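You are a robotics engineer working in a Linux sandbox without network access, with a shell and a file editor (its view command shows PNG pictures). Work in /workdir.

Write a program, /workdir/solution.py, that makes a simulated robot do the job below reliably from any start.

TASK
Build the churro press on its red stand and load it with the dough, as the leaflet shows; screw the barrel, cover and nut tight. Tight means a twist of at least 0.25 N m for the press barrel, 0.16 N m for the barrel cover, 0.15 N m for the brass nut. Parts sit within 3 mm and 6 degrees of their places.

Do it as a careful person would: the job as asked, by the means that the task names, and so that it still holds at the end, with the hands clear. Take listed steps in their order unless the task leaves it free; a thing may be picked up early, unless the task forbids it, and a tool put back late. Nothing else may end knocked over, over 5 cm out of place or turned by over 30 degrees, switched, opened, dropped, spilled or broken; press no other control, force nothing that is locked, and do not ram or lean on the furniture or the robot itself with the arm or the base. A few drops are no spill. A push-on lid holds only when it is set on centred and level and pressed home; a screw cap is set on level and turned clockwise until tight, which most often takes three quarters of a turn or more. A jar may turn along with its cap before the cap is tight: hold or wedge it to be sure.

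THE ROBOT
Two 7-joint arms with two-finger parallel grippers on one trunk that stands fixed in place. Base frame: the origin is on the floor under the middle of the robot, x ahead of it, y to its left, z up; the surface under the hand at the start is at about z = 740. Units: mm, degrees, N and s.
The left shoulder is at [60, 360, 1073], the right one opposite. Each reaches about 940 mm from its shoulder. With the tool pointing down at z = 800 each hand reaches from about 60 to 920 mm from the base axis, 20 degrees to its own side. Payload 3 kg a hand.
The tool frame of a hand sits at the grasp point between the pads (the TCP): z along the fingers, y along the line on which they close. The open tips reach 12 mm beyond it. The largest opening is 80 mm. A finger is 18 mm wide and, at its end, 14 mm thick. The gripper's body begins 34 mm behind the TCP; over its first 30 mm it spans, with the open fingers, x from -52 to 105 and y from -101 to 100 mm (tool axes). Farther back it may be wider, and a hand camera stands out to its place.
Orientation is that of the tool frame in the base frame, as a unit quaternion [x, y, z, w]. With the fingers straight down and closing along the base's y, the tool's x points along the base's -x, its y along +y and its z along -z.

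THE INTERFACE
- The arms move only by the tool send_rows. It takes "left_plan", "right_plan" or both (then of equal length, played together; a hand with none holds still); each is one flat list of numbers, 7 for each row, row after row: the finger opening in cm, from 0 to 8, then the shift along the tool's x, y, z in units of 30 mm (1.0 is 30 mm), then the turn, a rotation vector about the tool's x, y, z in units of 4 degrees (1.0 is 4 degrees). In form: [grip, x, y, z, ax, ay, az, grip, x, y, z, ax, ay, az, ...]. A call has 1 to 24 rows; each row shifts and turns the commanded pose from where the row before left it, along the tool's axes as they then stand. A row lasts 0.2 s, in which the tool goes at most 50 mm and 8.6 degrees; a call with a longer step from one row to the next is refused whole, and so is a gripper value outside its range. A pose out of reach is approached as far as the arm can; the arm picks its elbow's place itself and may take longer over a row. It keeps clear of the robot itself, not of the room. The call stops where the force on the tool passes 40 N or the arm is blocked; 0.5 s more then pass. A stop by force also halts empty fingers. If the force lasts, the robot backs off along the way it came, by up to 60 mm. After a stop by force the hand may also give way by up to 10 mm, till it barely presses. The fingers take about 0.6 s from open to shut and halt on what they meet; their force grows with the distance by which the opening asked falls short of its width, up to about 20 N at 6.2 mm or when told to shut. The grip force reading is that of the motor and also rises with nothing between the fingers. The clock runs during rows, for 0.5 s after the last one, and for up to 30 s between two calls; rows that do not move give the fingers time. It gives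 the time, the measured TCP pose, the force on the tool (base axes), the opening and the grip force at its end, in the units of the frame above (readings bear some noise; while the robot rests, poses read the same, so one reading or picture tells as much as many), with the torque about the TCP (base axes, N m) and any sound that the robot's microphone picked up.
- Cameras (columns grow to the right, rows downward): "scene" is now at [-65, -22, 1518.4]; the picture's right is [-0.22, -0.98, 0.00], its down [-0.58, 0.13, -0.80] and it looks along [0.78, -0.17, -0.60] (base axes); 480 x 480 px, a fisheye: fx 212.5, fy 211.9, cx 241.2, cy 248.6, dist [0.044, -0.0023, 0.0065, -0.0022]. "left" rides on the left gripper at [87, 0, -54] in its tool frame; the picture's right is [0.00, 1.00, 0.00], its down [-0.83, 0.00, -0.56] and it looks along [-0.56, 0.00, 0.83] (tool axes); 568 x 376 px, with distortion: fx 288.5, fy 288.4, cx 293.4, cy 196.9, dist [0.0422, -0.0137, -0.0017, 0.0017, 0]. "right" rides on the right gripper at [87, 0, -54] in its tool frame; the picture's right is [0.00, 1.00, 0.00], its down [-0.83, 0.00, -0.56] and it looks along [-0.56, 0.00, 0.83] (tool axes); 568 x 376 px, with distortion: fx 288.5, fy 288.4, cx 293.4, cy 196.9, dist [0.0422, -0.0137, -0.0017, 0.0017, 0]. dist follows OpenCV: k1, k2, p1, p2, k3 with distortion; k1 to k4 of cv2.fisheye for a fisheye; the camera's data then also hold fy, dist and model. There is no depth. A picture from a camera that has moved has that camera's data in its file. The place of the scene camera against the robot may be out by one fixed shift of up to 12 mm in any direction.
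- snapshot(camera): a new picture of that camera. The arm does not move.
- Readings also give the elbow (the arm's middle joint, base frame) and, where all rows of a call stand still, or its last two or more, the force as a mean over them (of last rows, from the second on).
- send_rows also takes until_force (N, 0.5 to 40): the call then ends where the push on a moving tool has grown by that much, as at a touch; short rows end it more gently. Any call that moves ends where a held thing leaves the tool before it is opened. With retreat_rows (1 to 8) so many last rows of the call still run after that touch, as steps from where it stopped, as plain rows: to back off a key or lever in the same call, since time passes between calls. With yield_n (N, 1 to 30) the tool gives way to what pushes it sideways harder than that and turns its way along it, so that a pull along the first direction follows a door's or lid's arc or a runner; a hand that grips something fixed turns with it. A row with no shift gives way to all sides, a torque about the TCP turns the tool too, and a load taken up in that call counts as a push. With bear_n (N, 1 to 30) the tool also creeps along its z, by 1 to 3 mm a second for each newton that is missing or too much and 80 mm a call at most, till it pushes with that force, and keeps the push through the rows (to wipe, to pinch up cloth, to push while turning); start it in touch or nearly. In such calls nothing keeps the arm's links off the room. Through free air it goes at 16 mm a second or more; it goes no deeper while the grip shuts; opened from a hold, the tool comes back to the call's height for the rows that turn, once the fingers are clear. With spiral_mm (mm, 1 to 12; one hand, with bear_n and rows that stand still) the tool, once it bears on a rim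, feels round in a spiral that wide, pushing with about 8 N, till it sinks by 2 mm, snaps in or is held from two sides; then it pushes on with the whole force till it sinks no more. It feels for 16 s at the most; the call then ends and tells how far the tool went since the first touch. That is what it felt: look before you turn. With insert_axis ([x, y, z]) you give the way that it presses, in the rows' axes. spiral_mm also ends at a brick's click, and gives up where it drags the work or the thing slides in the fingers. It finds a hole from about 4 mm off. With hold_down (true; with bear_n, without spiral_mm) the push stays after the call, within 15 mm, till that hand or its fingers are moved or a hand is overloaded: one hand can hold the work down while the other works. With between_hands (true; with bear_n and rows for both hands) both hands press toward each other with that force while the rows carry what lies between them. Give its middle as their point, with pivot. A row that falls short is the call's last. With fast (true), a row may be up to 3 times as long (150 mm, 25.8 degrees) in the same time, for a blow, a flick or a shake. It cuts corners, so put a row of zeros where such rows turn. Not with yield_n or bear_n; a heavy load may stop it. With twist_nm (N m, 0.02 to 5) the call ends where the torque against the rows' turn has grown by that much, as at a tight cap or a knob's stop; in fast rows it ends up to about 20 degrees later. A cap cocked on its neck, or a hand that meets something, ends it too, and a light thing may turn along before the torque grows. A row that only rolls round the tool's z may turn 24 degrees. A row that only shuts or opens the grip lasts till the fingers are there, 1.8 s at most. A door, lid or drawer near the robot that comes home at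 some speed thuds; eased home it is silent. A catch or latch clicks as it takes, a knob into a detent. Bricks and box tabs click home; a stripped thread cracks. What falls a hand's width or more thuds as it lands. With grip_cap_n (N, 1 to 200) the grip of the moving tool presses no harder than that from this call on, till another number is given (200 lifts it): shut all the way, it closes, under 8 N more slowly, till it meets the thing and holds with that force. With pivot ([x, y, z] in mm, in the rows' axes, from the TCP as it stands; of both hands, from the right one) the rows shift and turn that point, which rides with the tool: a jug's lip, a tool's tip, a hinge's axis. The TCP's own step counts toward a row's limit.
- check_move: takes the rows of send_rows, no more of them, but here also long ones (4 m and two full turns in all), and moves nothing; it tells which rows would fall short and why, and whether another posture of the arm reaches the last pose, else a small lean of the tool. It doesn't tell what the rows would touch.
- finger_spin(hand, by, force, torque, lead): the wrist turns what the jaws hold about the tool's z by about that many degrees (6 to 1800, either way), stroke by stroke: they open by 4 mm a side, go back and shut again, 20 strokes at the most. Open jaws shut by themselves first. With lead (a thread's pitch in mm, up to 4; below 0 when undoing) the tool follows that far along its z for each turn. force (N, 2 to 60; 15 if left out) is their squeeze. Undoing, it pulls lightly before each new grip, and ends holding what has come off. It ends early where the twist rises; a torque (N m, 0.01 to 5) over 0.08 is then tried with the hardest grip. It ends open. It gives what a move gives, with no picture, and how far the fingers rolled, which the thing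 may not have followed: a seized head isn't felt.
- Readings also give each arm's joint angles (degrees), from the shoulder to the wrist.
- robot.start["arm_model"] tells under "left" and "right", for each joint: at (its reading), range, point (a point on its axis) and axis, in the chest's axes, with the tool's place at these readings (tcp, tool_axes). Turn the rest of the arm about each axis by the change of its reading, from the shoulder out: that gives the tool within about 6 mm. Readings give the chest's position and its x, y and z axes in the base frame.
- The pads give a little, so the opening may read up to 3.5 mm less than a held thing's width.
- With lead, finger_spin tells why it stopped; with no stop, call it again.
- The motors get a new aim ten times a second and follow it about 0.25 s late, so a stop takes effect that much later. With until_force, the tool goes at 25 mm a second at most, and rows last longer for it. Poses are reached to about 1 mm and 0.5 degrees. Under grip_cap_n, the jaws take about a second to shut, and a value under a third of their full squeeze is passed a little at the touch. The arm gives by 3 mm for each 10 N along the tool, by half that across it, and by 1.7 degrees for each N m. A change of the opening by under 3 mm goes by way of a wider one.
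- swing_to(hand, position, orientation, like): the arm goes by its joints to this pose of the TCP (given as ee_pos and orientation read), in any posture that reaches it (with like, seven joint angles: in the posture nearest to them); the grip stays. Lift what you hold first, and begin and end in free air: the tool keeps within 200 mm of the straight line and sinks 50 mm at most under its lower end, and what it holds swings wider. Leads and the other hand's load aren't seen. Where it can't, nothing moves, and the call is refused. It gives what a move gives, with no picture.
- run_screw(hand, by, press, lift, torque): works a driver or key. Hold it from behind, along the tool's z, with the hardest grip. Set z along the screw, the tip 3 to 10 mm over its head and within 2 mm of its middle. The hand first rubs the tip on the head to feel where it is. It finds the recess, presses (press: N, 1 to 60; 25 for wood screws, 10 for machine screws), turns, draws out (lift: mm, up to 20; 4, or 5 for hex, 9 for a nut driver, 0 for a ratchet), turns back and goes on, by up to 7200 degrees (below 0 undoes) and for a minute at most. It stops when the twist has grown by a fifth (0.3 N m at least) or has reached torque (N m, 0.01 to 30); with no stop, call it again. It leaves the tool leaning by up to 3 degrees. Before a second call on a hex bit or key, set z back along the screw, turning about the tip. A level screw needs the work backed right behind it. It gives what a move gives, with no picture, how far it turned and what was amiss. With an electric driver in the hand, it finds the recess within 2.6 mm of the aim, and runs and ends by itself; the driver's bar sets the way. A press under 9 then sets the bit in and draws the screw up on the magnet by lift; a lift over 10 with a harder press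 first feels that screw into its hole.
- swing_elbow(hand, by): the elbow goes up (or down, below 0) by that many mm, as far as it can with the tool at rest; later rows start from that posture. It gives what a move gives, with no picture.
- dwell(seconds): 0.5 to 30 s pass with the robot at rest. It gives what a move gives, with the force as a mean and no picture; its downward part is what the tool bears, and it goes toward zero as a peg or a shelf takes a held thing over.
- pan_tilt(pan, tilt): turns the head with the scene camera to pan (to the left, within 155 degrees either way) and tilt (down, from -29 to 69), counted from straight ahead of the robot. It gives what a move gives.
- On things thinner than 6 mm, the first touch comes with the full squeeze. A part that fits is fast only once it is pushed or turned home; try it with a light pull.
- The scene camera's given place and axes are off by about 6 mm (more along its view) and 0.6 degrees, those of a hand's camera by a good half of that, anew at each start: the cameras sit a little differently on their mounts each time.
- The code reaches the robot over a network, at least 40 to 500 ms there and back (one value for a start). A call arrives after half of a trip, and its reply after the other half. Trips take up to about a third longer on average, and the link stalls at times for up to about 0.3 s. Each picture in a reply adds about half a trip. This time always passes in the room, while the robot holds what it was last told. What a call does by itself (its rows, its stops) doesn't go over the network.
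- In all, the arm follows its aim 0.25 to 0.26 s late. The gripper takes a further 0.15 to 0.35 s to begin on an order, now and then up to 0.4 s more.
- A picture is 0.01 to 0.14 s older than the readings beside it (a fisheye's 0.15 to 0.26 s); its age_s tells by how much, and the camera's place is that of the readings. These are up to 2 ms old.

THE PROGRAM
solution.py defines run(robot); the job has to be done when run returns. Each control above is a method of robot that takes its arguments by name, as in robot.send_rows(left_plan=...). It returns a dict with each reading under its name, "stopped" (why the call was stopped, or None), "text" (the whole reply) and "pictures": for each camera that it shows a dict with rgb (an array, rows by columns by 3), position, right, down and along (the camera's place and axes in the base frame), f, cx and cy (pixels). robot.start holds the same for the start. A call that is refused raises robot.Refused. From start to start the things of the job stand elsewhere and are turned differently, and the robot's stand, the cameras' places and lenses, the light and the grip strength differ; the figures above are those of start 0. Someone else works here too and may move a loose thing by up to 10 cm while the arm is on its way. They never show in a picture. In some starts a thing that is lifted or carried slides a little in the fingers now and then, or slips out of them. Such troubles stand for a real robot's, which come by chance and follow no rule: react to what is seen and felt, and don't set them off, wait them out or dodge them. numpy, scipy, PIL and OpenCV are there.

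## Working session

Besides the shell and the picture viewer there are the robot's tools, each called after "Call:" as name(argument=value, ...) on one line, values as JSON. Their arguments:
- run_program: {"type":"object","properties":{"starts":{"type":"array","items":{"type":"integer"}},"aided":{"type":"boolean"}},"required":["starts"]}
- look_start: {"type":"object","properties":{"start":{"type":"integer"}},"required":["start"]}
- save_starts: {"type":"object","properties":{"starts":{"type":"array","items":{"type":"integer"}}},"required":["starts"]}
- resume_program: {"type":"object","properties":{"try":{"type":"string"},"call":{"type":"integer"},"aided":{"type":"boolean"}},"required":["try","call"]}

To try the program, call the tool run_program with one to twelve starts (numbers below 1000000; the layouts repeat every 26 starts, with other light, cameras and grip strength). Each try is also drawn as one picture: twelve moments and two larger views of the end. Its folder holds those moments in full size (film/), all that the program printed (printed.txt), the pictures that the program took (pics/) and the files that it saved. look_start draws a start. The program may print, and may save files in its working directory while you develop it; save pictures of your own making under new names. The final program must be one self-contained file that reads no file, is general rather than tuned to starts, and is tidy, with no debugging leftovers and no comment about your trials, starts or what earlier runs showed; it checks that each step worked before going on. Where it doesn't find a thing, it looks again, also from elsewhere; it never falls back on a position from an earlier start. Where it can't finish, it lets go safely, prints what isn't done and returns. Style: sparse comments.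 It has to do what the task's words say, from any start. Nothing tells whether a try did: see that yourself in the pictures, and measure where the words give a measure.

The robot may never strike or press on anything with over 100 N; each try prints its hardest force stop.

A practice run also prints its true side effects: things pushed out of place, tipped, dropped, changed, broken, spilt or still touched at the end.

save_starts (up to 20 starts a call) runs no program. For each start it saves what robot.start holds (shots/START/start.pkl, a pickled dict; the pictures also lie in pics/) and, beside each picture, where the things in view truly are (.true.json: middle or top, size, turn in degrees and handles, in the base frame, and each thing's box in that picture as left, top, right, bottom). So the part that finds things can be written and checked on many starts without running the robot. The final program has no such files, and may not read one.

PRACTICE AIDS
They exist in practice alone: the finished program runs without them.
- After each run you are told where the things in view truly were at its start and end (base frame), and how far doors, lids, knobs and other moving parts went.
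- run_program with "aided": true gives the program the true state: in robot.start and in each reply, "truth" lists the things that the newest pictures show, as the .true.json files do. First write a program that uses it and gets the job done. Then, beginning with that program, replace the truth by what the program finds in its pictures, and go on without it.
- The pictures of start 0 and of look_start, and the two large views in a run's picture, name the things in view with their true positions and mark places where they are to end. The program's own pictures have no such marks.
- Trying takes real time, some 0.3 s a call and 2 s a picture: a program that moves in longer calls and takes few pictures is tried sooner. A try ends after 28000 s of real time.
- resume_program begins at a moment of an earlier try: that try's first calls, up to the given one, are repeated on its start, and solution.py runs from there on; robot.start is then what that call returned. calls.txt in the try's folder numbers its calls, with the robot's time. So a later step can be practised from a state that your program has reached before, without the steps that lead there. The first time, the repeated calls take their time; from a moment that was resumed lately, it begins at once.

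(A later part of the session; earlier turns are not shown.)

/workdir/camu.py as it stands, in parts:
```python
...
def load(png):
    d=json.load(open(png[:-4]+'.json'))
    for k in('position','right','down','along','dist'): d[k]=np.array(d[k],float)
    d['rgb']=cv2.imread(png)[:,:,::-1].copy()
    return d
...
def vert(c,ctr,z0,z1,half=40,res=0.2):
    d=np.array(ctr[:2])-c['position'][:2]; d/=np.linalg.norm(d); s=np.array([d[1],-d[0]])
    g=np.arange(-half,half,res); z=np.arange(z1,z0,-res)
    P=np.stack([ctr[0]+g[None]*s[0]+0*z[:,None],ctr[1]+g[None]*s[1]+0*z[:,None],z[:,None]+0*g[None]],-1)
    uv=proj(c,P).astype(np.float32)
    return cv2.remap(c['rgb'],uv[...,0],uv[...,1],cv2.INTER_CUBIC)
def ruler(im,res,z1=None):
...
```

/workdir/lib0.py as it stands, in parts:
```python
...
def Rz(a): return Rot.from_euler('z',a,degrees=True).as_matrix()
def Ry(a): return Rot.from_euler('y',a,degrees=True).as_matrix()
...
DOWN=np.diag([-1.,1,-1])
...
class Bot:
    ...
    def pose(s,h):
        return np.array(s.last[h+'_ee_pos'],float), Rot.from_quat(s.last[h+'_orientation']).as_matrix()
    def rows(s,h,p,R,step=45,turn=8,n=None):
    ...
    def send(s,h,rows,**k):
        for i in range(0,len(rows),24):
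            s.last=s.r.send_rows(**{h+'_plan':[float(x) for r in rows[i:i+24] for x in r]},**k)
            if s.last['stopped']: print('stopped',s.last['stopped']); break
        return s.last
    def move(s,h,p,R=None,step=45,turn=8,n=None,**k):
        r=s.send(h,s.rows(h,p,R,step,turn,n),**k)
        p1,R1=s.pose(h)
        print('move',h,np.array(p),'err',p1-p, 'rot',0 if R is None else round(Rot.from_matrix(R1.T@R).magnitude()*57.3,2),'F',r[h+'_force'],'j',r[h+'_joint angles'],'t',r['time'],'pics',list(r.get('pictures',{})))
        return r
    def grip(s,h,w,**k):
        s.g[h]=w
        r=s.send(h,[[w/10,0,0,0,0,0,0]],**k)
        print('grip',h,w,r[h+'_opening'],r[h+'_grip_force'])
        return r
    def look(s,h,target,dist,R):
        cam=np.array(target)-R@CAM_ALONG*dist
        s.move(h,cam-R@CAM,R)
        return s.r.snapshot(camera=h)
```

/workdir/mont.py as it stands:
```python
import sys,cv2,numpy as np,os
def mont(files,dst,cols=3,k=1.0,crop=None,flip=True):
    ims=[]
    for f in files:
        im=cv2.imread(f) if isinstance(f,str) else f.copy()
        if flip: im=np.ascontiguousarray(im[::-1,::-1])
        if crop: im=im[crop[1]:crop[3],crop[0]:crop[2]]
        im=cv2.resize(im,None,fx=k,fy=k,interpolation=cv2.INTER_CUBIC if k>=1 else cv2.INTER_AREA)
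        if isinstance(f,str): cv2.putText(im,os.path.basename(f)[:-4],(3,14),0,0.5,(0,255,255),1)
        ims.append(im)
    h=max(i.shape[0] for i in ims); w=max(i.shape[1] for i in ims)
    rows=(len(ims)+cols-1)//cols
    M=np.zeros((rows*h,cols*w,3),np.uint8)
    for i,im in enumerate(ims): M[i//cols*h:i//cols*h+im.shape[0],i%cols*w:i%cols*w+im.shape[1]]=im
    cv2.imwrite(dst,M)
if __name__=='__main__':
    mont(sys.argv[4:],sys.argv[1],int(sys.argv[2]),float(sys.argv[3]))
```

View /workdir/v/m1.png

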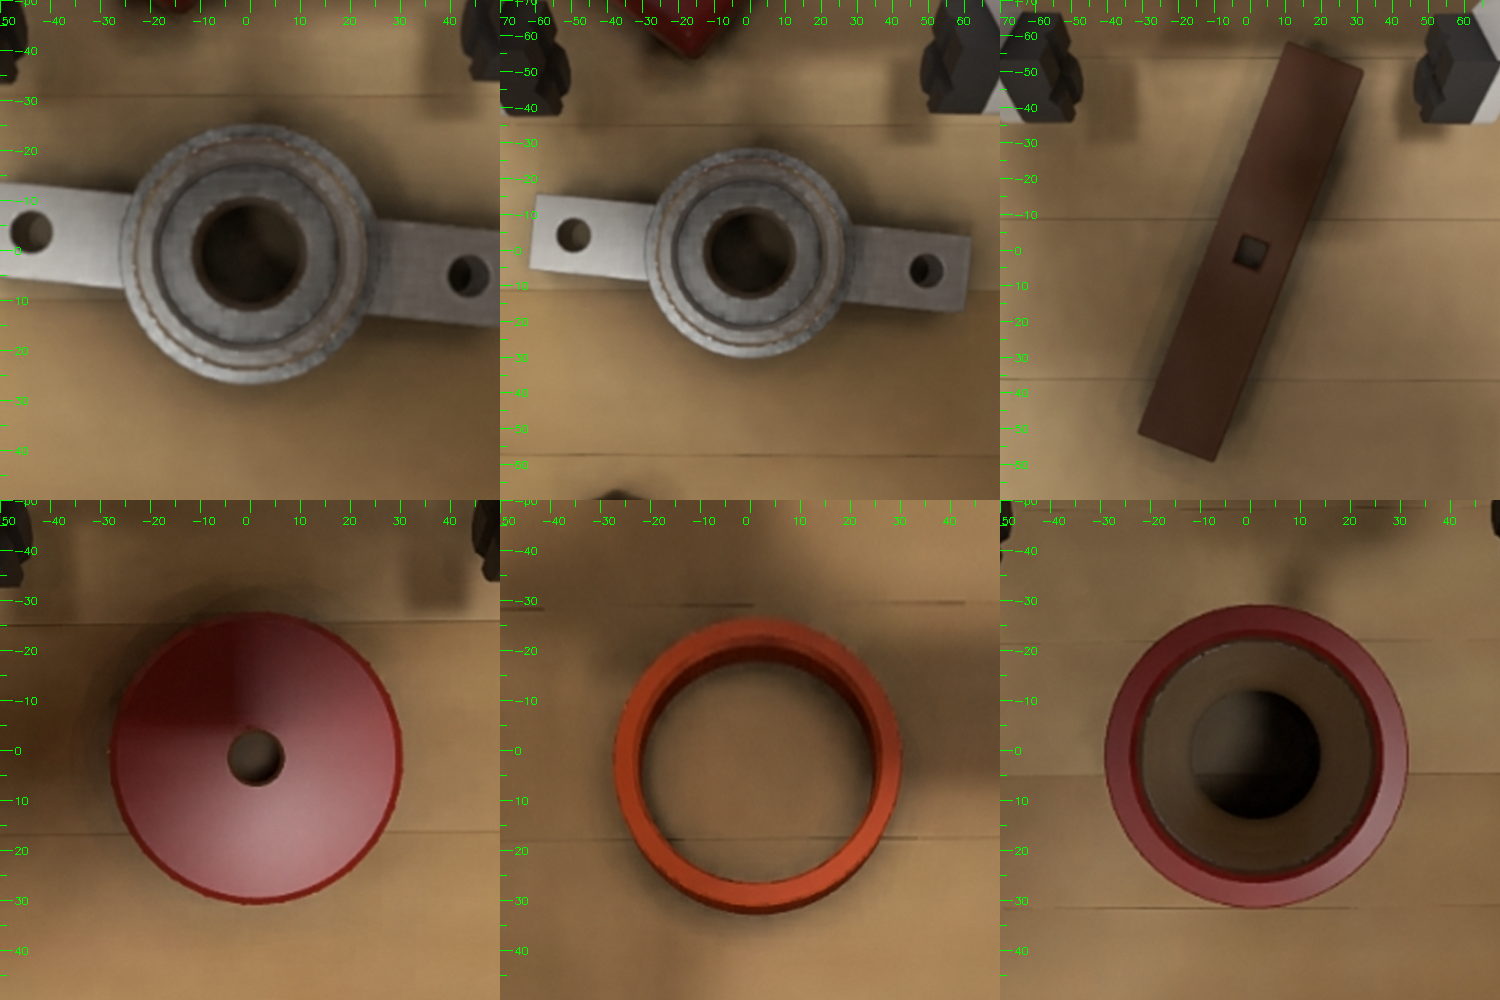

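View /workdir/v/m2.png

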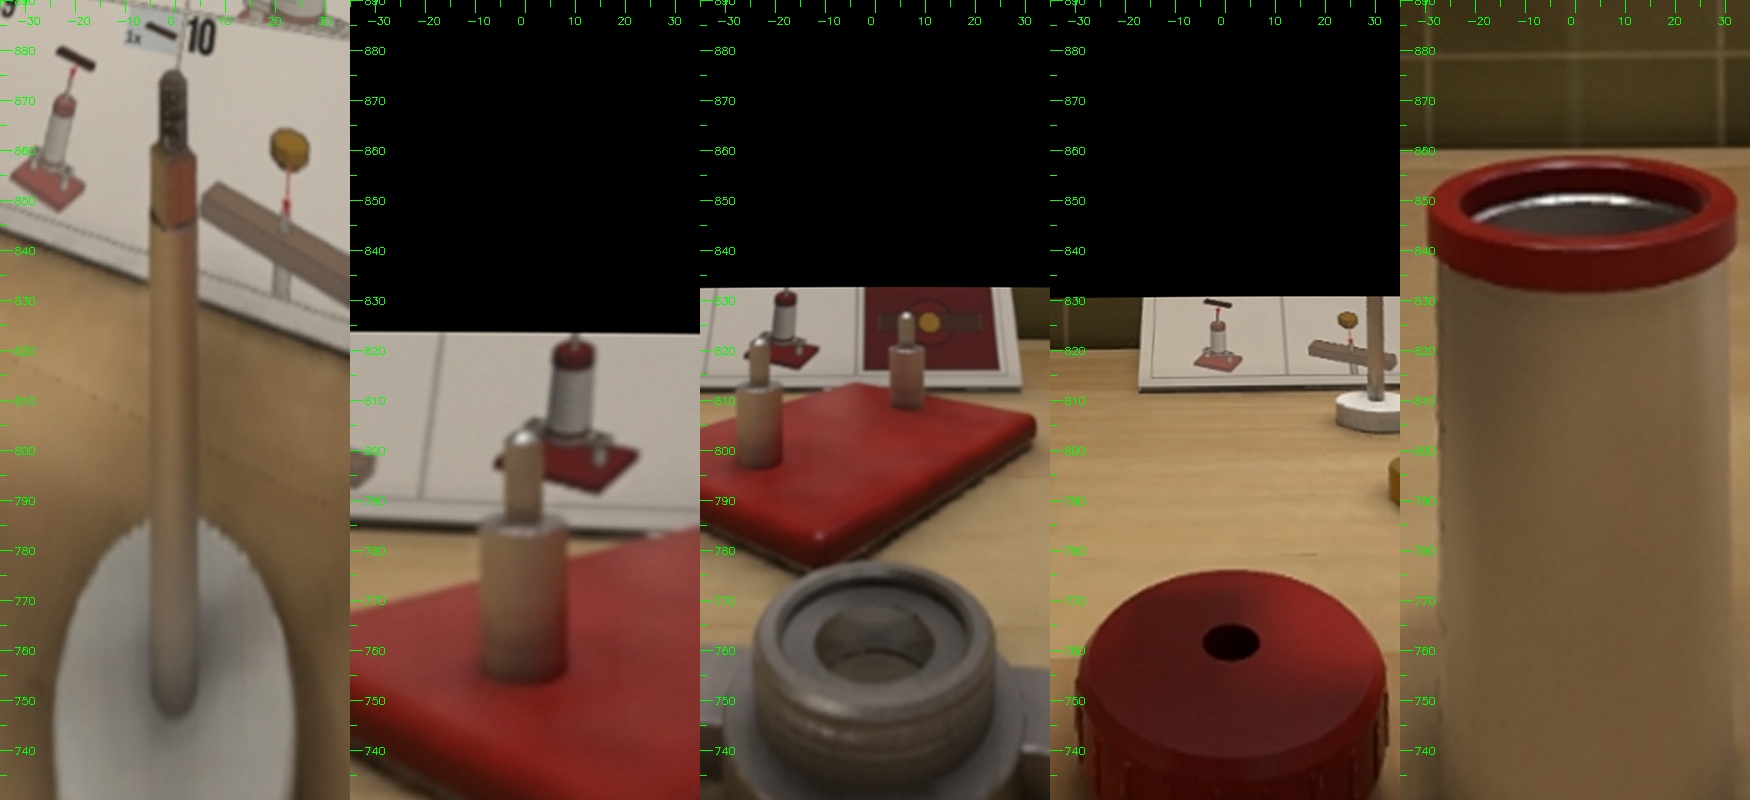

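```bash
cd /workdir; cat > ex3.py <<'E'
def run(robot):
    b=Bot(robot)
    tgt=np.array([560,-120,1000.])
    b.move('left',[500,400,1050],DOWN)
    b.move('right',tgt,DOWN)
    for i in range(3): 
        r=b.send('right',[[8,0,0,0,0,0,0]]); print('zero',r['right_ee_pos'],r['right_orientation'],r['time'])
    for i in range(3): b.move('right',tgt,DOWN)
    for d in ([0.5,0,0],[1,0,0],[1,1,0],[1,1,-2],[0,0,0]): b.move('right',tgt+d,DOWN)
    b.last=robot.dwell(seconds=1); print(b.last['text'])
    # left camera looks along -y at the right hand
    R=Rz(-90)@Ry(-56)@DOWN
    b.look('left',tgt+[0,0,50],330,R)
    b.move('right',tgt,Rz(90)@DOWN); robot.snapshot(camera='left')
    b.move('right',tgt,Rz(45)@DOWN); robot.snapshot(camera='left')
    b.move('right',tgt,Rz(-90)@DOWN); robot.snapshot(camera='left')
    b.move('right',tgt,DOWN); b.grip('right',0); robot.snapshot(camera='left'); robot.snapshot(camera='right')
    print(b.last['text'])
    r=robot.check_move(right_plan=[0,-20,0,0,0,0,0]); print(r)
    r=robot.check_move(right_plan=[0,-2,0,0,0,0,0]); print(r)
    r=robot.check_move(right_plan=[0,0,0,0,0,0,60]); print(r)
    r=robot.pan_tilt(pan=0,tilt=50); print(r['text'])
E
cat lib0.py ex3.py > solution.py
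```

```text
(no output)
```

Call:
run_program(starts=[0], aided=true)

```text
start 0: the program ran to its end; ended at 38 s after 30 calls; force stops 0; side effects: none; picture: runs/006_start0/film.png
truly, at the start (base frame, mm): press stand middle [740.0, -176.0, 772.0], turned 143.0 degrees; nozzle collar middle [586.0, -191.0, 753.0], turned 84.0 degrees; star nozzle middle [666.0, -11.0, 747.0], turned -59.0 degrees; sealing ring middle [334.0, 160.0, 743.0], turned 57.0 degrees; dough roll middle [477.0, 207.0, 769.0], turned 79.0 degrees; press plunger middle [780.0, -17.0, 808.0], turned 139.0 degrees; wooden handle middle [665.0, -430.0, 747.0], turned -21.0 degrees; press barrel middle [581.0, 455.0, 797.0], turned -177.0 degrees; barrel cover middle [542.0, 74.0, 752.0], turned -20.0 degrees; brass nut middle [498.0, -150.0, 750.0], turned -156.0 degrees; dough board middle [660.0, 220.0, 746.0], turned -90.0 degrees; churro press leaflet middle [960.0, -74.0, 873.0], turned -90.0 degrees
truly, at the end (base frame, mm): press stand middle [740.0, -176.0, 772.0], turned 143.0 degrees; nozzle collar middle [586.0, -191.0, 753.0], turned 84.0 degrees; star nozzle middle [666.0, -11.0, 747.0], turned -59.0 degrees; sealing ring middle [334.0, 160.0, 743.0], turned 57.0 degrees; dough roll middle [477.0, 207.0, 769.0], turned 79.0 degrees; press plunger middle [780.0, -17.0, 808.0], turned 139.0 degrees; wooden handle middle [665.0, -430.0, 747.0], turned -21.0 degrees; press barrel middle [581.0, 455.0, 797.0], turned -177.0 degrees; barrel cover middle [542.0, 74.0, 752.0], turned -20.0 degrees; brass nut middle [498.0, -150.0, 750.0], turned -156.0 degrees; dough board middle [660.0, 220.0, 746.0], turned -90.0 degrees; churro press leaflet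 middle [960.0, -74.0, 873.0], turned -90.0 degrees
hes the last pose)', 'truth': [{'name': 'press stand', 'centre': [740.0, -176.0, 772.0], 'size': [160.0, 120.0, 64.0], 'yaw': 143.0, 'tilt': 0, 'foot_top_z': [740.0, 804.0]}, {'name': 'nozzle collar', 'centre': [586.0, -191.0, 753.0], 'size': [124.0, 60.0, 26.0], 'yaw': 84.0, 'tilt': 0, 'foot_top_z': [740.0, 766.0]}, {'name': 'star nozzle', 'centre': [666.0, -11.0, 747.0], 'size': [36.0, 36.0, 14.0], 'yaw': -59.0, 'tilt': 0, 'foot_top_z': [740.0, 754.0]}, {'name': 'sealing ring', 'centre': [334.0, 160.0, 743.0], 'size': [59.0, 59.0, 6.0], 'yaw': 57.0, 'tilt': 0, 'foot_top_z': [740.0, 746.0]}, {'name': 'dough roll', 'centre': [477.0, 207.0, 769.0], 'size': [43.0, 43.0, 58.0], 'yaw': 79.0, 'tilt': 0, 'foot_top_z': [740.0, 798.0]}, {'name': 'press plunger', 'centre': [780.0, -17.0, 808.0], 'size': [47.0, 47.0, 136.0], 'yaw': 139.0, 'tilt': 0, 'foot_top_z': [740.0, 875.0]}, {'name': 'wooden handle', 'centre': [665.0, -430.0, 747.0], 'size': [120.0, 24.0, 14.0], 'yaw': -21.0, 'tilt': 0, 'foot_top_z': [740.0, 754.0]}, {'name': 'press barrel', 'centre': [581.0, 455.0, 797.0], 'size': [62.0, 62.0, 114.0], 'yaw': -177.0, 'tilt': 0, 'foot_top_z': [740.0, 854.0]}, {'name': 'barrel cover', 'centre': [542.0, 74.0, 752.0], 'size': [60.0, 60.0, 24.0], 'yaw': -20.0, 'tilt': 0, 'foot_top_z': [740.0, 764.0]}, {'name': 'brass nut', 'centre': [498.0, -150.0, 750.0], 'size': [26.0, 26.0, 19.0], 'yaw': -156.0, 'tilt': 0, 'foot_top_z': [740.0, 759.0]}, {'name': 'dough board', 'centre': [660.0, 220.0, 746.0], 'size': [110.0, 100.0, 12.0], 'yaw': -90.0, 'tilt': 0, 'foot_top_z': [740.0, 752.0]}, {'name': 'churro press leaflet', 'centre': [960.0, -74.0, 873.0], 'size': [420.0, 193.0, 265.0], 'yaw': -90.0, 'tilt': 0, 'foot_top_z': [740.0, 1005.0]}],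 'pictures': {}}
time: 38.2
left_ee_pos: [560.3, 117.4, 1092.4]
left_orientation: [0.626, 0.623, -0.331, 0.333]
left_force: [0.5, 0.0, -1.0]
left_wrist_torque: [-0.01, -0.02, 0.0]
left_opening: 79.9
left_grip_force: 0.0
left_joint angles: [39.9, -2.8, -27.1, 127.7, 65.3, 61.0, -115.2]
left_elbow: [127.0, 352.3, 1395.3]
right_ee_pos: [560.4, -119.9, 1000.5]
right_orientation: [-0.001, 1.0, -0.001, -0.002]
right_force: [0.4, -0.5, -0.3]
right_wrist_torque: [0.01, -0.03, 0.02]
right_opening: 0.0
right_grip_force: 15.2
right_joint angles: [13.7, 6.0, 12.2, 122.1, -1.6, 52.2, 26.7]
right_elbow: [166.5, -315.6, 1377.0]
chest position: [0.1, -0.0, 1072.9]
chest axes: [[1.0, 0.0, 0.0], [0.0, 1.0, 0.0], [0.0, 0.0, 1.0]]
head pan, tilt: [0.1, 50.1]
```

```bash
cd /workdir; cat runs/006_start0/printed.txt | cut -c1-700; python3 mont.py v/m1.png 3 1 $(ls runs/006_start0/pics/*.png | tail -n +4)
```

```text
move left [ 500  400 1050] err [-0.9  0.3 -1.8] rot 0.26 F [0.3, -0.6, -0.5] j [3.7, -17.1, -8.6, 140.6, -2.8, 56.3, -3.0] t 2.3 pics []
move right [ 560. -120. 1000.] err [-0.3  0.3  0.9] rot 0.23 F [0.2, 0.6, -0.7] j [13.5, 5.8, 12.4, 122.3, -1.8, 52.2, 27.0] t 3.8 pics []
zero [559.7, -120.2, 1000.9] [0.0, 1.0, 0.0, 0.0] 4.8
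zero [559.6, -120.2, 1000.9] [0.0, 1.0, 0.0, 0.0] 5.7
zero [559.6, -120.1, 1000.9] [0.0, 1.0, 0.0, 0.0] 6.6
move right [ 560. -120. 1000.] err [0.7 0.  0.2] rot 0.0 F [-0.5, -0.6, -0.2] j [13.4, 5.9, 12.4, 122.3, -1.6, 51.9, 26.7] t 7.5 pics []
move right [ 560. -120. 1000.] err [-0.5  0.3 -0.2] rot 0.0 F [0.1, -0.4, -0.4] j [13.5, 5.8, 12.4, 122.5, -1.6, 51.8, 26.8] t 8.5 pics []
move right [ 560. -120. 1000.] err [ 0.5 -0.1  0.1] rot 0.0 F [-0.3, 0.4, 0.8] j [13.4, 5.9, 12.4, 122.3, -1.6, 51.9, 26.7] t 9.4 pics []
move right [ 560.5 -120.  1000. ] err [0.  0.  0.1] rot 0.0 F [0.1, 0.6, -0.2] j [13.4, 5.9, 12.4, 122.3, -1.6, 51.9, 26.7] t 10.3 pics []
move right [ 561. -120. 1000.] err [-0.5  0.   0.1] rot 0.0 F [0.4, 0.9, 0.6] j [13.4, 5.9, 12.4, 122.3, -1.6, 51.9, 26.7] t 11.3 pics []
move right [ 561. -119. 1000.] err [ 0.8 -0.5 -1. ] rot 0.0 F [0.2, 0.2, 0.3] j [13.5, 6.2, 12.4, 122.1, -1.7, 51.9, 26.8] t 12.2 pics []
move right [ 561. -119.  998.] err [-0.1  0.   0.5] rot 0.0 F [-0.4, -0.5, -0.9] j [13.5, 6.2, 12.4, 122.3, -1.7, 51.7, 26.8] t 13.1 pics []
move right [ 560. -120. 1000.] err [-0.4  0.  -0.1] rot 0.0 F [-0.2, -0.5, -0.7] j [13.5, 5.8, 12.4, 122.5, -1.6, 51.9, 26.7] t 14.1 pics []
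time: 15.8
left_ee_pos: [499.6, 399.9, 1048.1]
left_orientation: [0.0, 1.0, 0.0, 0.0]
left_force: [-0.5, -0.3, 0.9]
left_mean force: [0.09, 0.18, 0.12]
left_wrist_torque: [-0.02, -0.03, 0.02]
left_opening: 79.9
left_grip_force: 0.0
left_joint angles: [3.7, -16.9, -8.5, 140.4, -3.0, 56.4, -2.8]
left_elbow: [45.4, 371.6, 1398.1]
right_ee_pos: [559.6, -120.0, 999.9]
right_orientation: [0.0, 1.0, 0.0, 0.0]
right_force: [0.3, -0.2, -0.4]
right_mean force: [0.09, -0.14, 0.21]
right_wrist_torque: [0.02, 0.01, -0.01]
right_opening: 80.1
right_grip_force: 0.1
right_joint angles: [13.5, 5.8, 12.4, 122.5, -1.6, 51.9, 26.7]
right_elbow: [165.9, -315.9, 1376.8]
chest position: [0.1, -0.0, 1072.9]
chest axes: [[1.0, 0.0, 0.0], [0.0, 1.0, 0.0], [0.0, 0.0, 1.0]]
head pan, tilt: [-12.5, 36.8]
move left [ 560.    116.58 1090.61] err [0.3  1.02 1.79] rot 0.29 F [0.8, -0.7, -0.1] j [39.9, -2.8, -27.1, 127.7, 65.3, 61.0, -115.2] t 19.9 pics []
move right [ 560. -120. 1000.] err [-0.4  0.4 -0.3] rot 0.34 F [0.3, 0.7, -0.1] j [9.3, 6.0, 16.7, 122.3, -2.2, 52.1, -63.1] t 23.4 pics []
move right [ 560. -120. 1000.] err [0.  0.2 0.1] rot 0.33 F [-0.4, 0.6, -0.1] j [11.5, 5.9, 14.4, 122.3, -1.8, 52.0, -17.7] t 25.6 pics []
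move right [ 560. -120. 1000.] err [ 0.3 -0.4  0.3] rot 0.36 F [-0.4, 0.3, 0.5] j [17.7, 5.7, 8.0, 122.6, -1.1, 51.6, 116.3] t 30.3 pics []
move right [ 560. -120. 1000.] err [0.4 0.  0.6] rot 0.43 F [-0.9, -0.6, -0.5] j [13.6, 6.0, 12.2, 122.1, -1.6, 52.2, 26.4] t 33.8 pics []
grip right 0 0.0 15.3
time: 35.5
left_ee_pos: [560.3, 117.4, 1092.4]
left_orientation: [0.626, 0.623, -0.331, 0.333]
left_force: [-1.0, 0.0, 0.5]
left_mean force: [0.01, 0.11, -0.07]
left_wrist_torque: [-0.02, 0.02, 0.05]
left_opening: 79.9
left_grip_force: 0.0
left_joint angles: [39.9, -2.8, -27.1, 127.7, 65.3, 61.0, -115.2]
left_elbow: [127.0, 352.3, 1395.3]
right_ee_pos: [560.4, -120.0, 1000.5]
right_orientation: [-0.001, 1.0, -0.001, -0.002]
right_force: [-0.2, 0.4, 0.9]
right_mean force: [0.01, 0.05, -0.03]
right_wrist_torque: [-0.02, 0.01, -0.03]
right_opening: 0.0
right_grip_force: 15.3
right_joint angles: [13.7, 6.0, 12.2, 122.1, -1.6, 52.2, 26.7]
right_elbow: [166.5, -315.6, 1377.0]
right joints allow a turn about the tool's z of: [90.0, -230.0]
chest position: [0.1, -0.0, 1072.9]
chest axes: [[1.0, 0.0, 0.0], [0.0, 1.0, 0.0], [0.0, 0.0, 1.0]]
head pan, tilt: [-12.5, 36.8]
{'stopped': None, 'text': 'right hand would fall short: row 1 (row 1: the arm is stretched; short by 343.0 mm and 0.0 degrees; no clear posture reaches the last pose from here)', 'right hand would fall short': 'row 1 (row 1: the arm is stretched; short by 343.0 mm and 0.0 degrees; no clear posture reaches the last pose from here)', 'truth': [{'name': 'press stand', 'centre': [740.0, -176.0, 772.0], 'size': [160.0, 120.0, 64.0], 'yaw': 143.0, 'tilt': 0, 'foot_top_z': [740.0, 804.0]}, {'name': 'nozzle collar', 'centre': [586.0, -191.0, 753.0], 'size': [124.0, 60.0, 26.0], 'yaw': 84.0, 'tilt': 0, 'foot_top_z': [740.0, 766.0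]}, {'name': 'star nozzle', 'centre': [666.0, -11.0, 747.0], 'size': [36
{'stopped': None, 'text': 'every row is in reach', 'every row is in reach': '', 'truth': [{'name': 'press stand', 'centre': [740.0, -176.0, 772.0], 'size': [160.0, 120.0, 64.0], 'yaw': 143.0, 'tilt': 0, 'foot_top_z': [740.0, 804.0]}, {'name': 'nozzle collar', 'centre': [586.0, -191.0, 753.0], 'size': [124.0, 60.0, 26.0], 'yaw': 84.0, 'tilt': 0, 'foot_top_z': [740.0, 766.0]}, {'name': 'star nozzle', 'centre': [666.0, -11.0, 747.0], 'size': [36.0, 36.0, 14.0], 'yaw': -59.0, 'tilt': 0, 'foot_top_z': [740.0, 754.0]}, {'name': 'sealing ring', 'centre': [334.0, 160.0, 743.0], 'size': [59.0, 59.0, 6.0], 'yaw': 57.0, 'tilt': 0, 'foot_top_z': [740.0, 746.0]}, {'name': 'dough roll', 'centre': [477.0, 
{'stopped': None, 'text': 'right hand would fall short: row 1 (row 1: joint 2, 7 at its end (1 is at the shoulder); short by 1.0 mm and 100.0 degrees; another posture of the arm reaches the last pose)', 'right hand would fall short': 'row 1 (row 1: joint 2, 7 at its end (1 is at the shoulder); short by 1.0 mm and 100.0 degrees; another posture of the arm reaches the last pose)', 'truth': [{'name': 'press stand', 'centre': [740.0, -176.0, 772.0], 'size': [160.0, 120.0, 64.0], 'yaw': 143.0, 'tilt': 0, 'foot_top_z': [740.0, 804.0]}, {'name': 'nozzle collar', 'centre': [586.0, -191.0, 753.0], 'size': [124.0, 60.0, 26.0], 'yaw': 84.0, 'tilt': 0, 'foot_top_z': [740.0, 766.0]}, {'name': 'star nozzl
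time: 38.2
left_ee_pos: [560.3, 117.4, 1092.4]
left_orientation: [0.626, 0.623, -0.331, 0.333]
left_force: [0.5, 0.0, -1.0]
left_wrist_torque: [-0.01, -0.02, 0.0]
left_opening: 79.9
left_grip_force: 0.0
left_joint angles: [39.9, -2.8, -27.1, 127.7, 65.3, 61.0, -115.2]
left_elbow: [127.0, 352.3, 1395.3]
right_ee_pos: [560.4, -119.9, 1000.5]
right_orientation: [-0.001, 1.0, -0.001, -0.002]
right_force: [0.4, -0.5, -0.3]
right_wrist_torque: [0.01, -0.03, 0.02]
right_opening: 0.0
right_grip_force: 15.2
right_joint angles: [13.7, 6.0, 12.2, 122.1, -1.6, 52.2, 26.7]
right_elbow: [166.5, -315.6, 1377.0]
chest position: [0.1, -0.0, 1072.9]
chest axes: [[1.0, 0.0, 0.0], [0.0, 1.0, 0.0], [0.0, 0.0, 1.0]]
head pan, tilt: [0.1, 50.1]
```

View /workdir/v/m1.png

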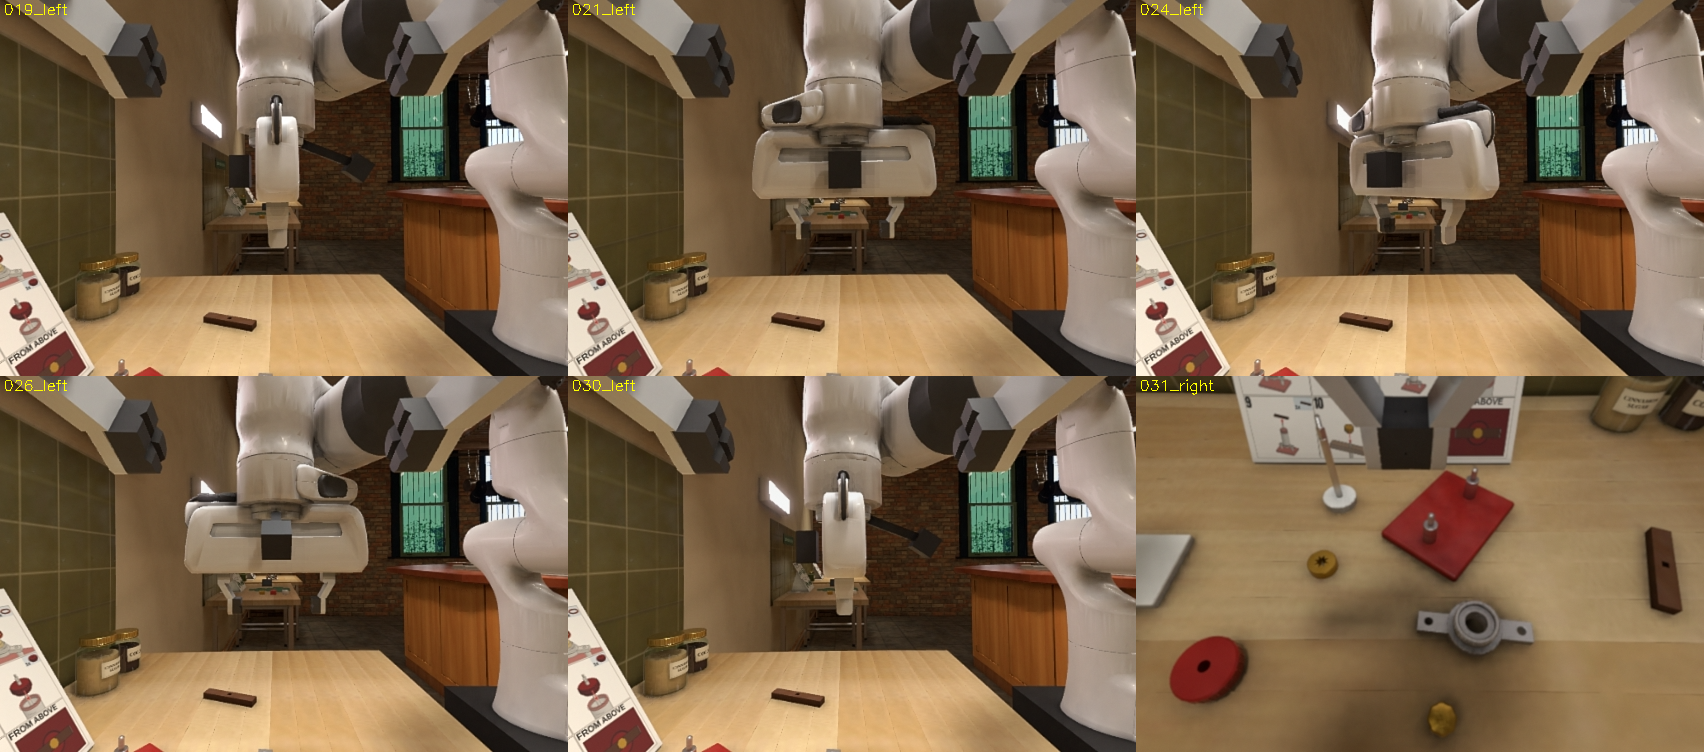

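```bash
cd /workdir; python3 -c "
from camu import *; from mont import mont
P='runs/006_start0/pics/%s.png'
L=lambda n:load(P%n)
r=0.3
a=[ruler(vert(L(n),(560,-120),975,1160,115,r),r,1160) for n in ('019_left','021_left')]
mont(a,'v/m2.png',2,1,flip=False)
import pickle
for s in range(26):
    d=pickle.load(open(f'shots/{s}/start.pkl','rb'))
    o=[]
    for h in('left','right'):
        from scipy.spatial.transform import Rotation as Rot
        R=Rot.from_quat(d[h+'_orientation']).as_matrix(); c=d['pictures'][h]
        o+=[R.T@(c['position']-d[h+'_ee_pos']),R.T@c['along']*100,c['f'],c['cx'],c['cy']]
    if s<8: print(s,*o, c['dist']*100)
"
```

```text
0 [ 86.1  -0.1 -53.3] [-56.25  -0.11  82.68] 288.5 293.4 196.9 [ 87.1  -0.7 -53.8] [-56.28  -0.12  82.66] 288.5 293.4 196.9 [ 4.22 -1.37 -0.17  0.17  0.  ]
1 [ 86.3  -0.9 -53.2] [-56.16  -0.07  82.74] 288.5 293.4 196.9 [ 87.2    0.37 -54.2 ] [-56.15  -0.16  82.74] 288.5 293.4 196.9 [ 4.22 -1.37 -0.17  0.17  0.  ]
2 [ 86.    0.2 -53.1] [-56.14  -0.09  82.76] 288.5 293.4 196.9 [ 86.6  -0.8 -54. ] [-56.12  -0.07  82.77] 288.5 293.4 196.9 [ 4.22 -1.37 -0.17  0.17  0.  ]
3 [ 85.7   0.2 -53.2] [-56.25  -0.09  82.68] 288.5 293.4 196.9 [ 86.9  -0.4 -54.1] [-56.26  -0.08  82.67] 288.5 293.4 196.9 [ 4.22 -1.37 -0.17  0.17  0.  ]
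4 [ 87.    1.1 -53.2] [-56.17   0.02  82.73] 288.5 293.4 196.9 [ 86.2  -0.1 -53.6] [-56.18   0.    82.73] 288.5 293.4 196.9 [ 4.22 -1.37 -0.17  0.17  0.  ]
5 [ 86.8  -0.7 -53.1] [-56.21   0.08  82.71] 288.5 293.4 196.9 [ 87.1   0.3 -53.8] [-56.23   0.12  82.7 ] 288.5 293.4 196.9 [ 4.22 -1.37 -0.17  0.17  0.  ]
6 [ 86.3  -1.2 -53.1] [-56.33   0.05  82.63] 288.5 293.4 196.9 [ 87.6    0.28 -54.1 ] [-56.37  -0.03  82.6 ] 288.5 293.4 196.9 [ 4.22 -1.37 -0.17  0.17  0.  ]
7 [ 88.9   0.8 -51.3] [-56.19  -0.03  82.73] 288.5 293.4 196.9 [ 86.1  -0.7 -54.1] [-56.19  -0.03  82.72] 288.5 293.4 196.9 [ 4.22 -1.37 -0.17  0.17  0.  ]
```

View /workdir/v/m2.png

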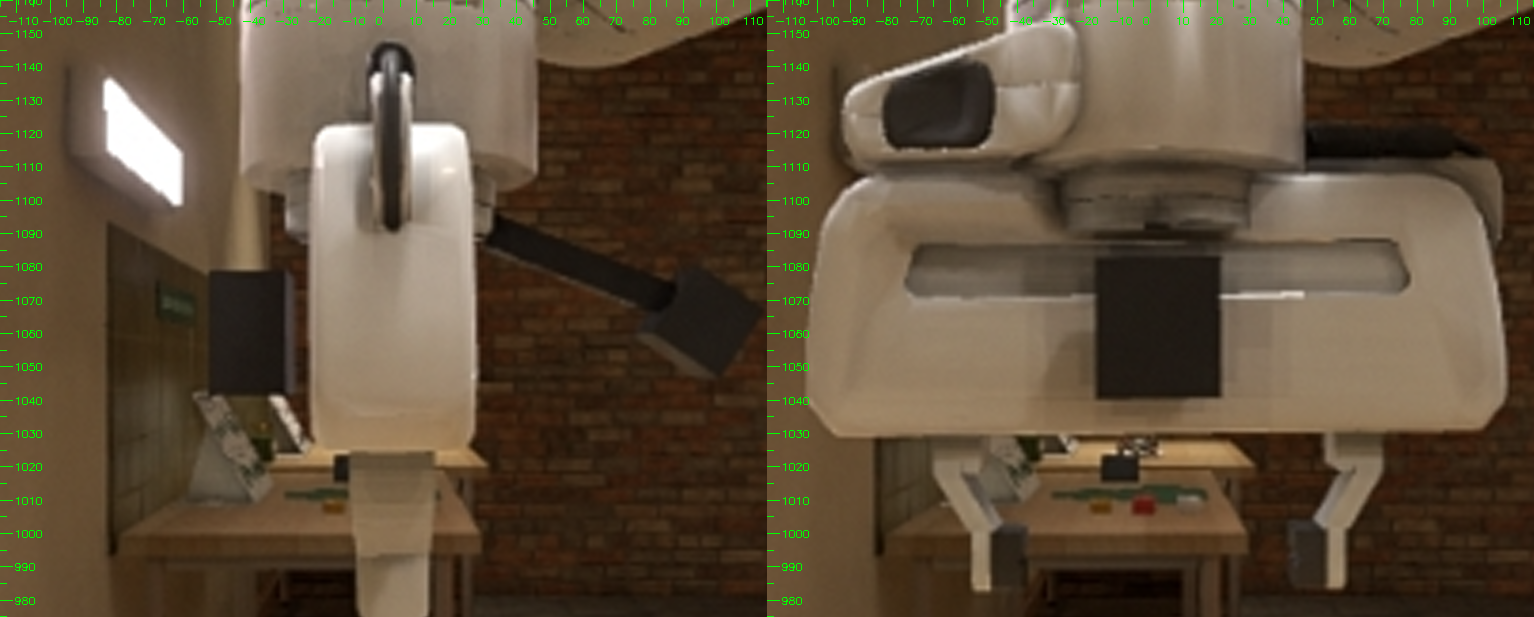

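```bash
cd /workdir; cat >> lib0.py <<'E'
def brief(r,h):
    skip=('chest','head','elbow','joint angles','time')
    other='left' if h=='right' else 'right'
    print('   |',' | '.join(l for l in r['text'].split('\n') if not l.startswith(other) and not any(k in l.split(':')[0] for k in skip)))
class Ex(Bot):
    def T(s,cam='scene'):
        r=s.r.snapshot(camera=cam)
        s.tr=getattr(s,'tr',{}); new={t['name'].split()[-1]:t for t in r['truth']}; s.tr.update(new)
        return new
    def show(s,names,cam='scene'):
        T=s.T(cam)
        for n in names.split():
            t=T.get(n); print('   TRUE',n,t and (t['centre'],t['yaw'],t['tilt'],t['foot_top_z']))
    def go(s,h,p,R=None,fine=0,**k):
        r=s.send(h,s.rows(h,p,R,k.pop('step',45),k.pop('turn',8),k.pop('n',None)),**k)
        for i in range(fine):
            if np.linalg.norm(s.pose(h)[0]-p)<0.45: break
            r=s.send(h,s.rows(h,p,R))
        e=s.pose(h)[0]-p
        if np.linalg.norm(e)>3 and not k: print('SHORT',h,p,e,r[h+'_joint angles'])
        return r
    def home(s,h):
        sg=1 if h=='left' else -1
        p,R=s.pose(h); s.go(h,[p[0],p[1],max(p[2],1070)],R)
        s.go(h,[480,sg*380,1070],DOWN)
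    def pick(s,h,p,R,w,high=1000,**k):
        p=np.array(p,float); s.g[h]=min(80,w+24)
        p0,R0=s.pose(h); s.go(h,[p0[0],p0[1],max(p0[2],high)],R0)
        s.go(h,[p[0],p[1],high],R); s.go(h,p+[0,0,25],R,fine=1); s.go(h,p,R,step=15,fine=2)
        r=s.grip(h,0,**k); brief(r,h); pg=s.pose(h)[0]
        s.go(h,p+[0,0,20],R,step=10); s.go(h,[p[0],p[1],high],R)
        r=s.send(h,[[0]*7]*3); brief(r,h)
        return pg
    def still(s,h,n=2,**k):
        r=s.send(h,[[s.g[h]/10,0,0,0,0,0,0]]*n,**k); brief(r,h); return r
    def release(s,h,w,up=60):
        s.grip(h,w); p,R=s.pose(h); s.go(h,p+[0,0,15],R,step=10); s.go(h,p+[0,0,up],R)
E
cat > ex4.py <<'E'
def run(robot):
    b=Ex(robot); b.home('left'); b.home('right'); robot.pan_tilt(pan=0,tilt=45); T=b.T()
    S=np.array(T['stand']['centre'][:2]); sy=T['stand']['yaw']
    h='left'
    c=T['collar']; 
    R=Rz(c['yaw'])@DOWN
    pg=b.pick(h,[*c['centre'][:2],754],R,60,high=900)
    robot.snapshot(camera=h)
    R=Rz(sy)@DOWN
    b.go(h,[*S,900],R); b.go(h,[*S,824],R,fine=2); robot.snapshot(camera=h)
    r=b.go(h,[*S,796],R,step=5,until_force=4); brief(r,h)
    b.still(h,4,bear_n=10,spiral_mm=4)
    b.release(h,80,100); b.show('collar stand',h)
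    b.home(h)
    h='right'; c=T['nozzle']; R=DOWN
    b.pick(h,[*c['centre'][:2],757],R,36,high=920)
    b.go(h,[*S,920],R); b.go(h,[*S,835],R,fine=2); robot.snapshot(camera=h)
    r=b.go(h,[*S,818],R,step=5,until_force=4); brief(r,h)
    b.still(h,4,bear_n=10,spiral_mm=4)
    b.release(h,60,80); b.show('collar stand nozzle',h)
    b.home(h)
    h='left'; c=T['ring']; R=DOWN
    b.pick(h,[*c['centre'][:2],753],R,59,high=920)
    b.go(h,[*S,920],R); b.go(h,[*S,835],R,fine=2); robot.snapshot(camera=h)
    r=b.go(h,[*S,806],R,step=5,until_force=4); brief(r,h)
    b.still(h,4,bear_n=10,spiral_mm=4)
    b.release(h,80,80); b.show('collar stand nozzle ring',h)
    b.home(h)
    h='right'; c=T['barrel']; R=Rz(60)@DOWN
    b.pick(h,[*c['centre'][:2],835],R,62,high=980)
    b.go(h,[*S,980],R); b.go(h,[*S,925],R,fine=2); robot.snapshot(camera=h)
    r=b.go(h,[*S,890],R,step=5,until_force=4); brief(r,h)
    b.still(h,4,bear_n=10,spiral_mm=4)
    b.show('collar stand nozzle ring barrel',h)
    for i in range(5):
        r=b.send(h,[[0,0,0,0,0,0,2.5]]*3,bear_n=5,twist_nm=0.4); brief(r,h)
    b.show('collar stand nozzle ring barrel',h)
E
cat lib0.py ex4.py > solution.py
```

```text
(no output)
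```

Call:
run_program(starts=[4], aided=true)

```text
start 4: the program ran to its end; ended at 217 s after 102 calls; force stops 15, the hardest at 55 N; side effects: none; picture: runs/007_start4/film.png
truly, at the start (base frame, mm): press stand middle [676.0, -67.0, 772.0], turned -91.0 degrees; nozzle collar middle [796.0, 100.0, 753.0], turned 17.0 degrees; star nozzle middle [784.0, -39.0, 747.0], turned -64.0 degrees; sealing ring middle [602.0, 199.0, 743.0], turned -19.0 degrees; dough roll middle [626.0, 244.0, 769.0], turned -46.0 degrees; press plunger middle [540.0, -139.0, 808.0], turned 124.0 degrees; wooden handle middle [756.0, -248.0, 747.0], turned -113.0 degrees; press barrel middle [533.0, -45.0, 797.0], turned 138.0 degrees; barrel cover middle [543.0, 63.0, 752.0], turned 157.0 degrees; brass nut middle [490.0, -338.0, 750.0], turned -48.0 degrees; dough board middle [710.0, 220.0, 746.0], turned -90.0 degrees
truly, at the end (base frame, mm): press stand middle [606.0, 20.0, 802.0], turned 0.0 degrees; nozzle collar middle [798.0, 104.0, 753.0], turned 15.0 degrees; dough roll middle [632.0, 217.0, 769.0], turned -48.0 degrees; press plunger middle [540.0, -139.0, 808.0], turned 124.0 degrees; wooden handle middle [756.0, -248.0, 747.0], turned -113.0 degrees; press barrel middle [500.0, -38.0, 770.0], turned 139.0 degrees; barrel cover middle [534.0, 66.0, 752.0], turned 140.0 degrees; dough board middle [710.0, 220.0, 746.0], turned -90.0 degrees; churro press leaflet middle [1000.0, -77.0, 873.0], turned -91.0 degrees
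on: [-0.51, 0.86, 0.013, -0.008] | right_force: [1.9, -1.2, 8.8] | right_mean force: [0.97, 0.11, 6.7] | right_wrist_torque: [0.3, 0.3, 0.02] | right_opening: 0.0 | right_grip_force: 19.3 | right joints allow a turn about the tool's z of: [180.0, -200.0] | the right tool went since the first touch: [-3.0, 1.3, -2.1] | stops so far: 15, the hardest at 55 N
   TRUE collar ([798.0, 104.0, 753.0], 15.0, 0, [740.0, 766.0])
   TRUE stand ([539.0, -43.0, 884.0], -34.0, 1, [851.0, 918.0])
   TRUE nozzle None
   TRUE ring ([593.0, 183.0, 743.0], -33.0, 0, [740.0, 746.0])
   TRUE barrel ([536.0, -41.0, 797.0], 127.0, 0, [740.0, 854.0])
   | right_ee_pos: [671.9, -63.7, 831.0] | right_orientation: [-0.271, 0.962, 0.01, -0.009] | right_force: [-1.8, -1.5, 4.4] | right_wrist_torque: [0.24, 0.09, 0.09] | right_opening: 0.0 | right_grip_force: 18.2 | right joints allow a turn about the tool's z of: [150.0, -230.0] | stops so far: 15, the hardest at 55 N
   | right_ee_pos: [672.4, -64.5, 826.5] | right_orientation: [-0.014, 1.0, 0.006, -0.014] | right_force: [0.0, -0.6, -0.1] | right_wrist_torque: [0.03, -0.03, -0.03] | right_opening: 0.0 | right_grip_force: 18.8 | right joints allow a turn about the tool's z of: [120.0, -260.0] | stops so far: 15, the hardest at 55 N
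   | right_ee_pos: [673.0, -65.0, 823.5] | right_orientation: [0.246, 0.969, 0.004, -0.011] | right_force: [0.8, -3.2, 1.3] | right_wrist_torque: [0.1, 0.03, 0.22] | right_opening: 0.0 | right_grip_force: 18.8 | right joints allow a turn about the tool's z of: [90.0, -290.0] | stops so far: 15, the hardest at 55 N
   | right_ee_pos: [672.6, -64.5, 818.3] | right_orientation: [0.491, 0.871, -0.002, -0.012] | right_force: [-0.1, -0.2, 0.0] | right_wrist_torque: [0.09, 0.05, 0.0] | right_opening: 0.0 | right_grip_force: 19.0 | right joints allow a turn about the tool's z of: [60.0, -320.0] | stops so far: 15, the hardest at 55 N
   | right_ee_pos: [671.8, -63.8, 811.9] | right_orientation: [0.698, 0.716, -0.003, -0.01] | right_force: [0.2, 0.6, 0.0] | right_wrist_torque: [-0.01, 0.01, -0.01] | right_opening: 0.0 | right_grip_force: 18.8 | right joints allow a turn about the tool's z of: [30.0, -350.0] | stops so far: 15, the hardest at 55 N
   TRUE collar ([798.0, 104.0, 753.0], 15.0, 0, [740.0, 766.0])
   TRUE stand ([606.0, 20.0, 802.0], 0.0, 26, [738.0, 866.0])
   TRUE nozzle None
   TRUE ring ([593.0, 183.0, 743.0], -33.0, 0, [740.0, 746.0])
   TRUE barrel ([500.0, -38.0, 770.0], 139.0, 89, [726.0, 813.0])
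```

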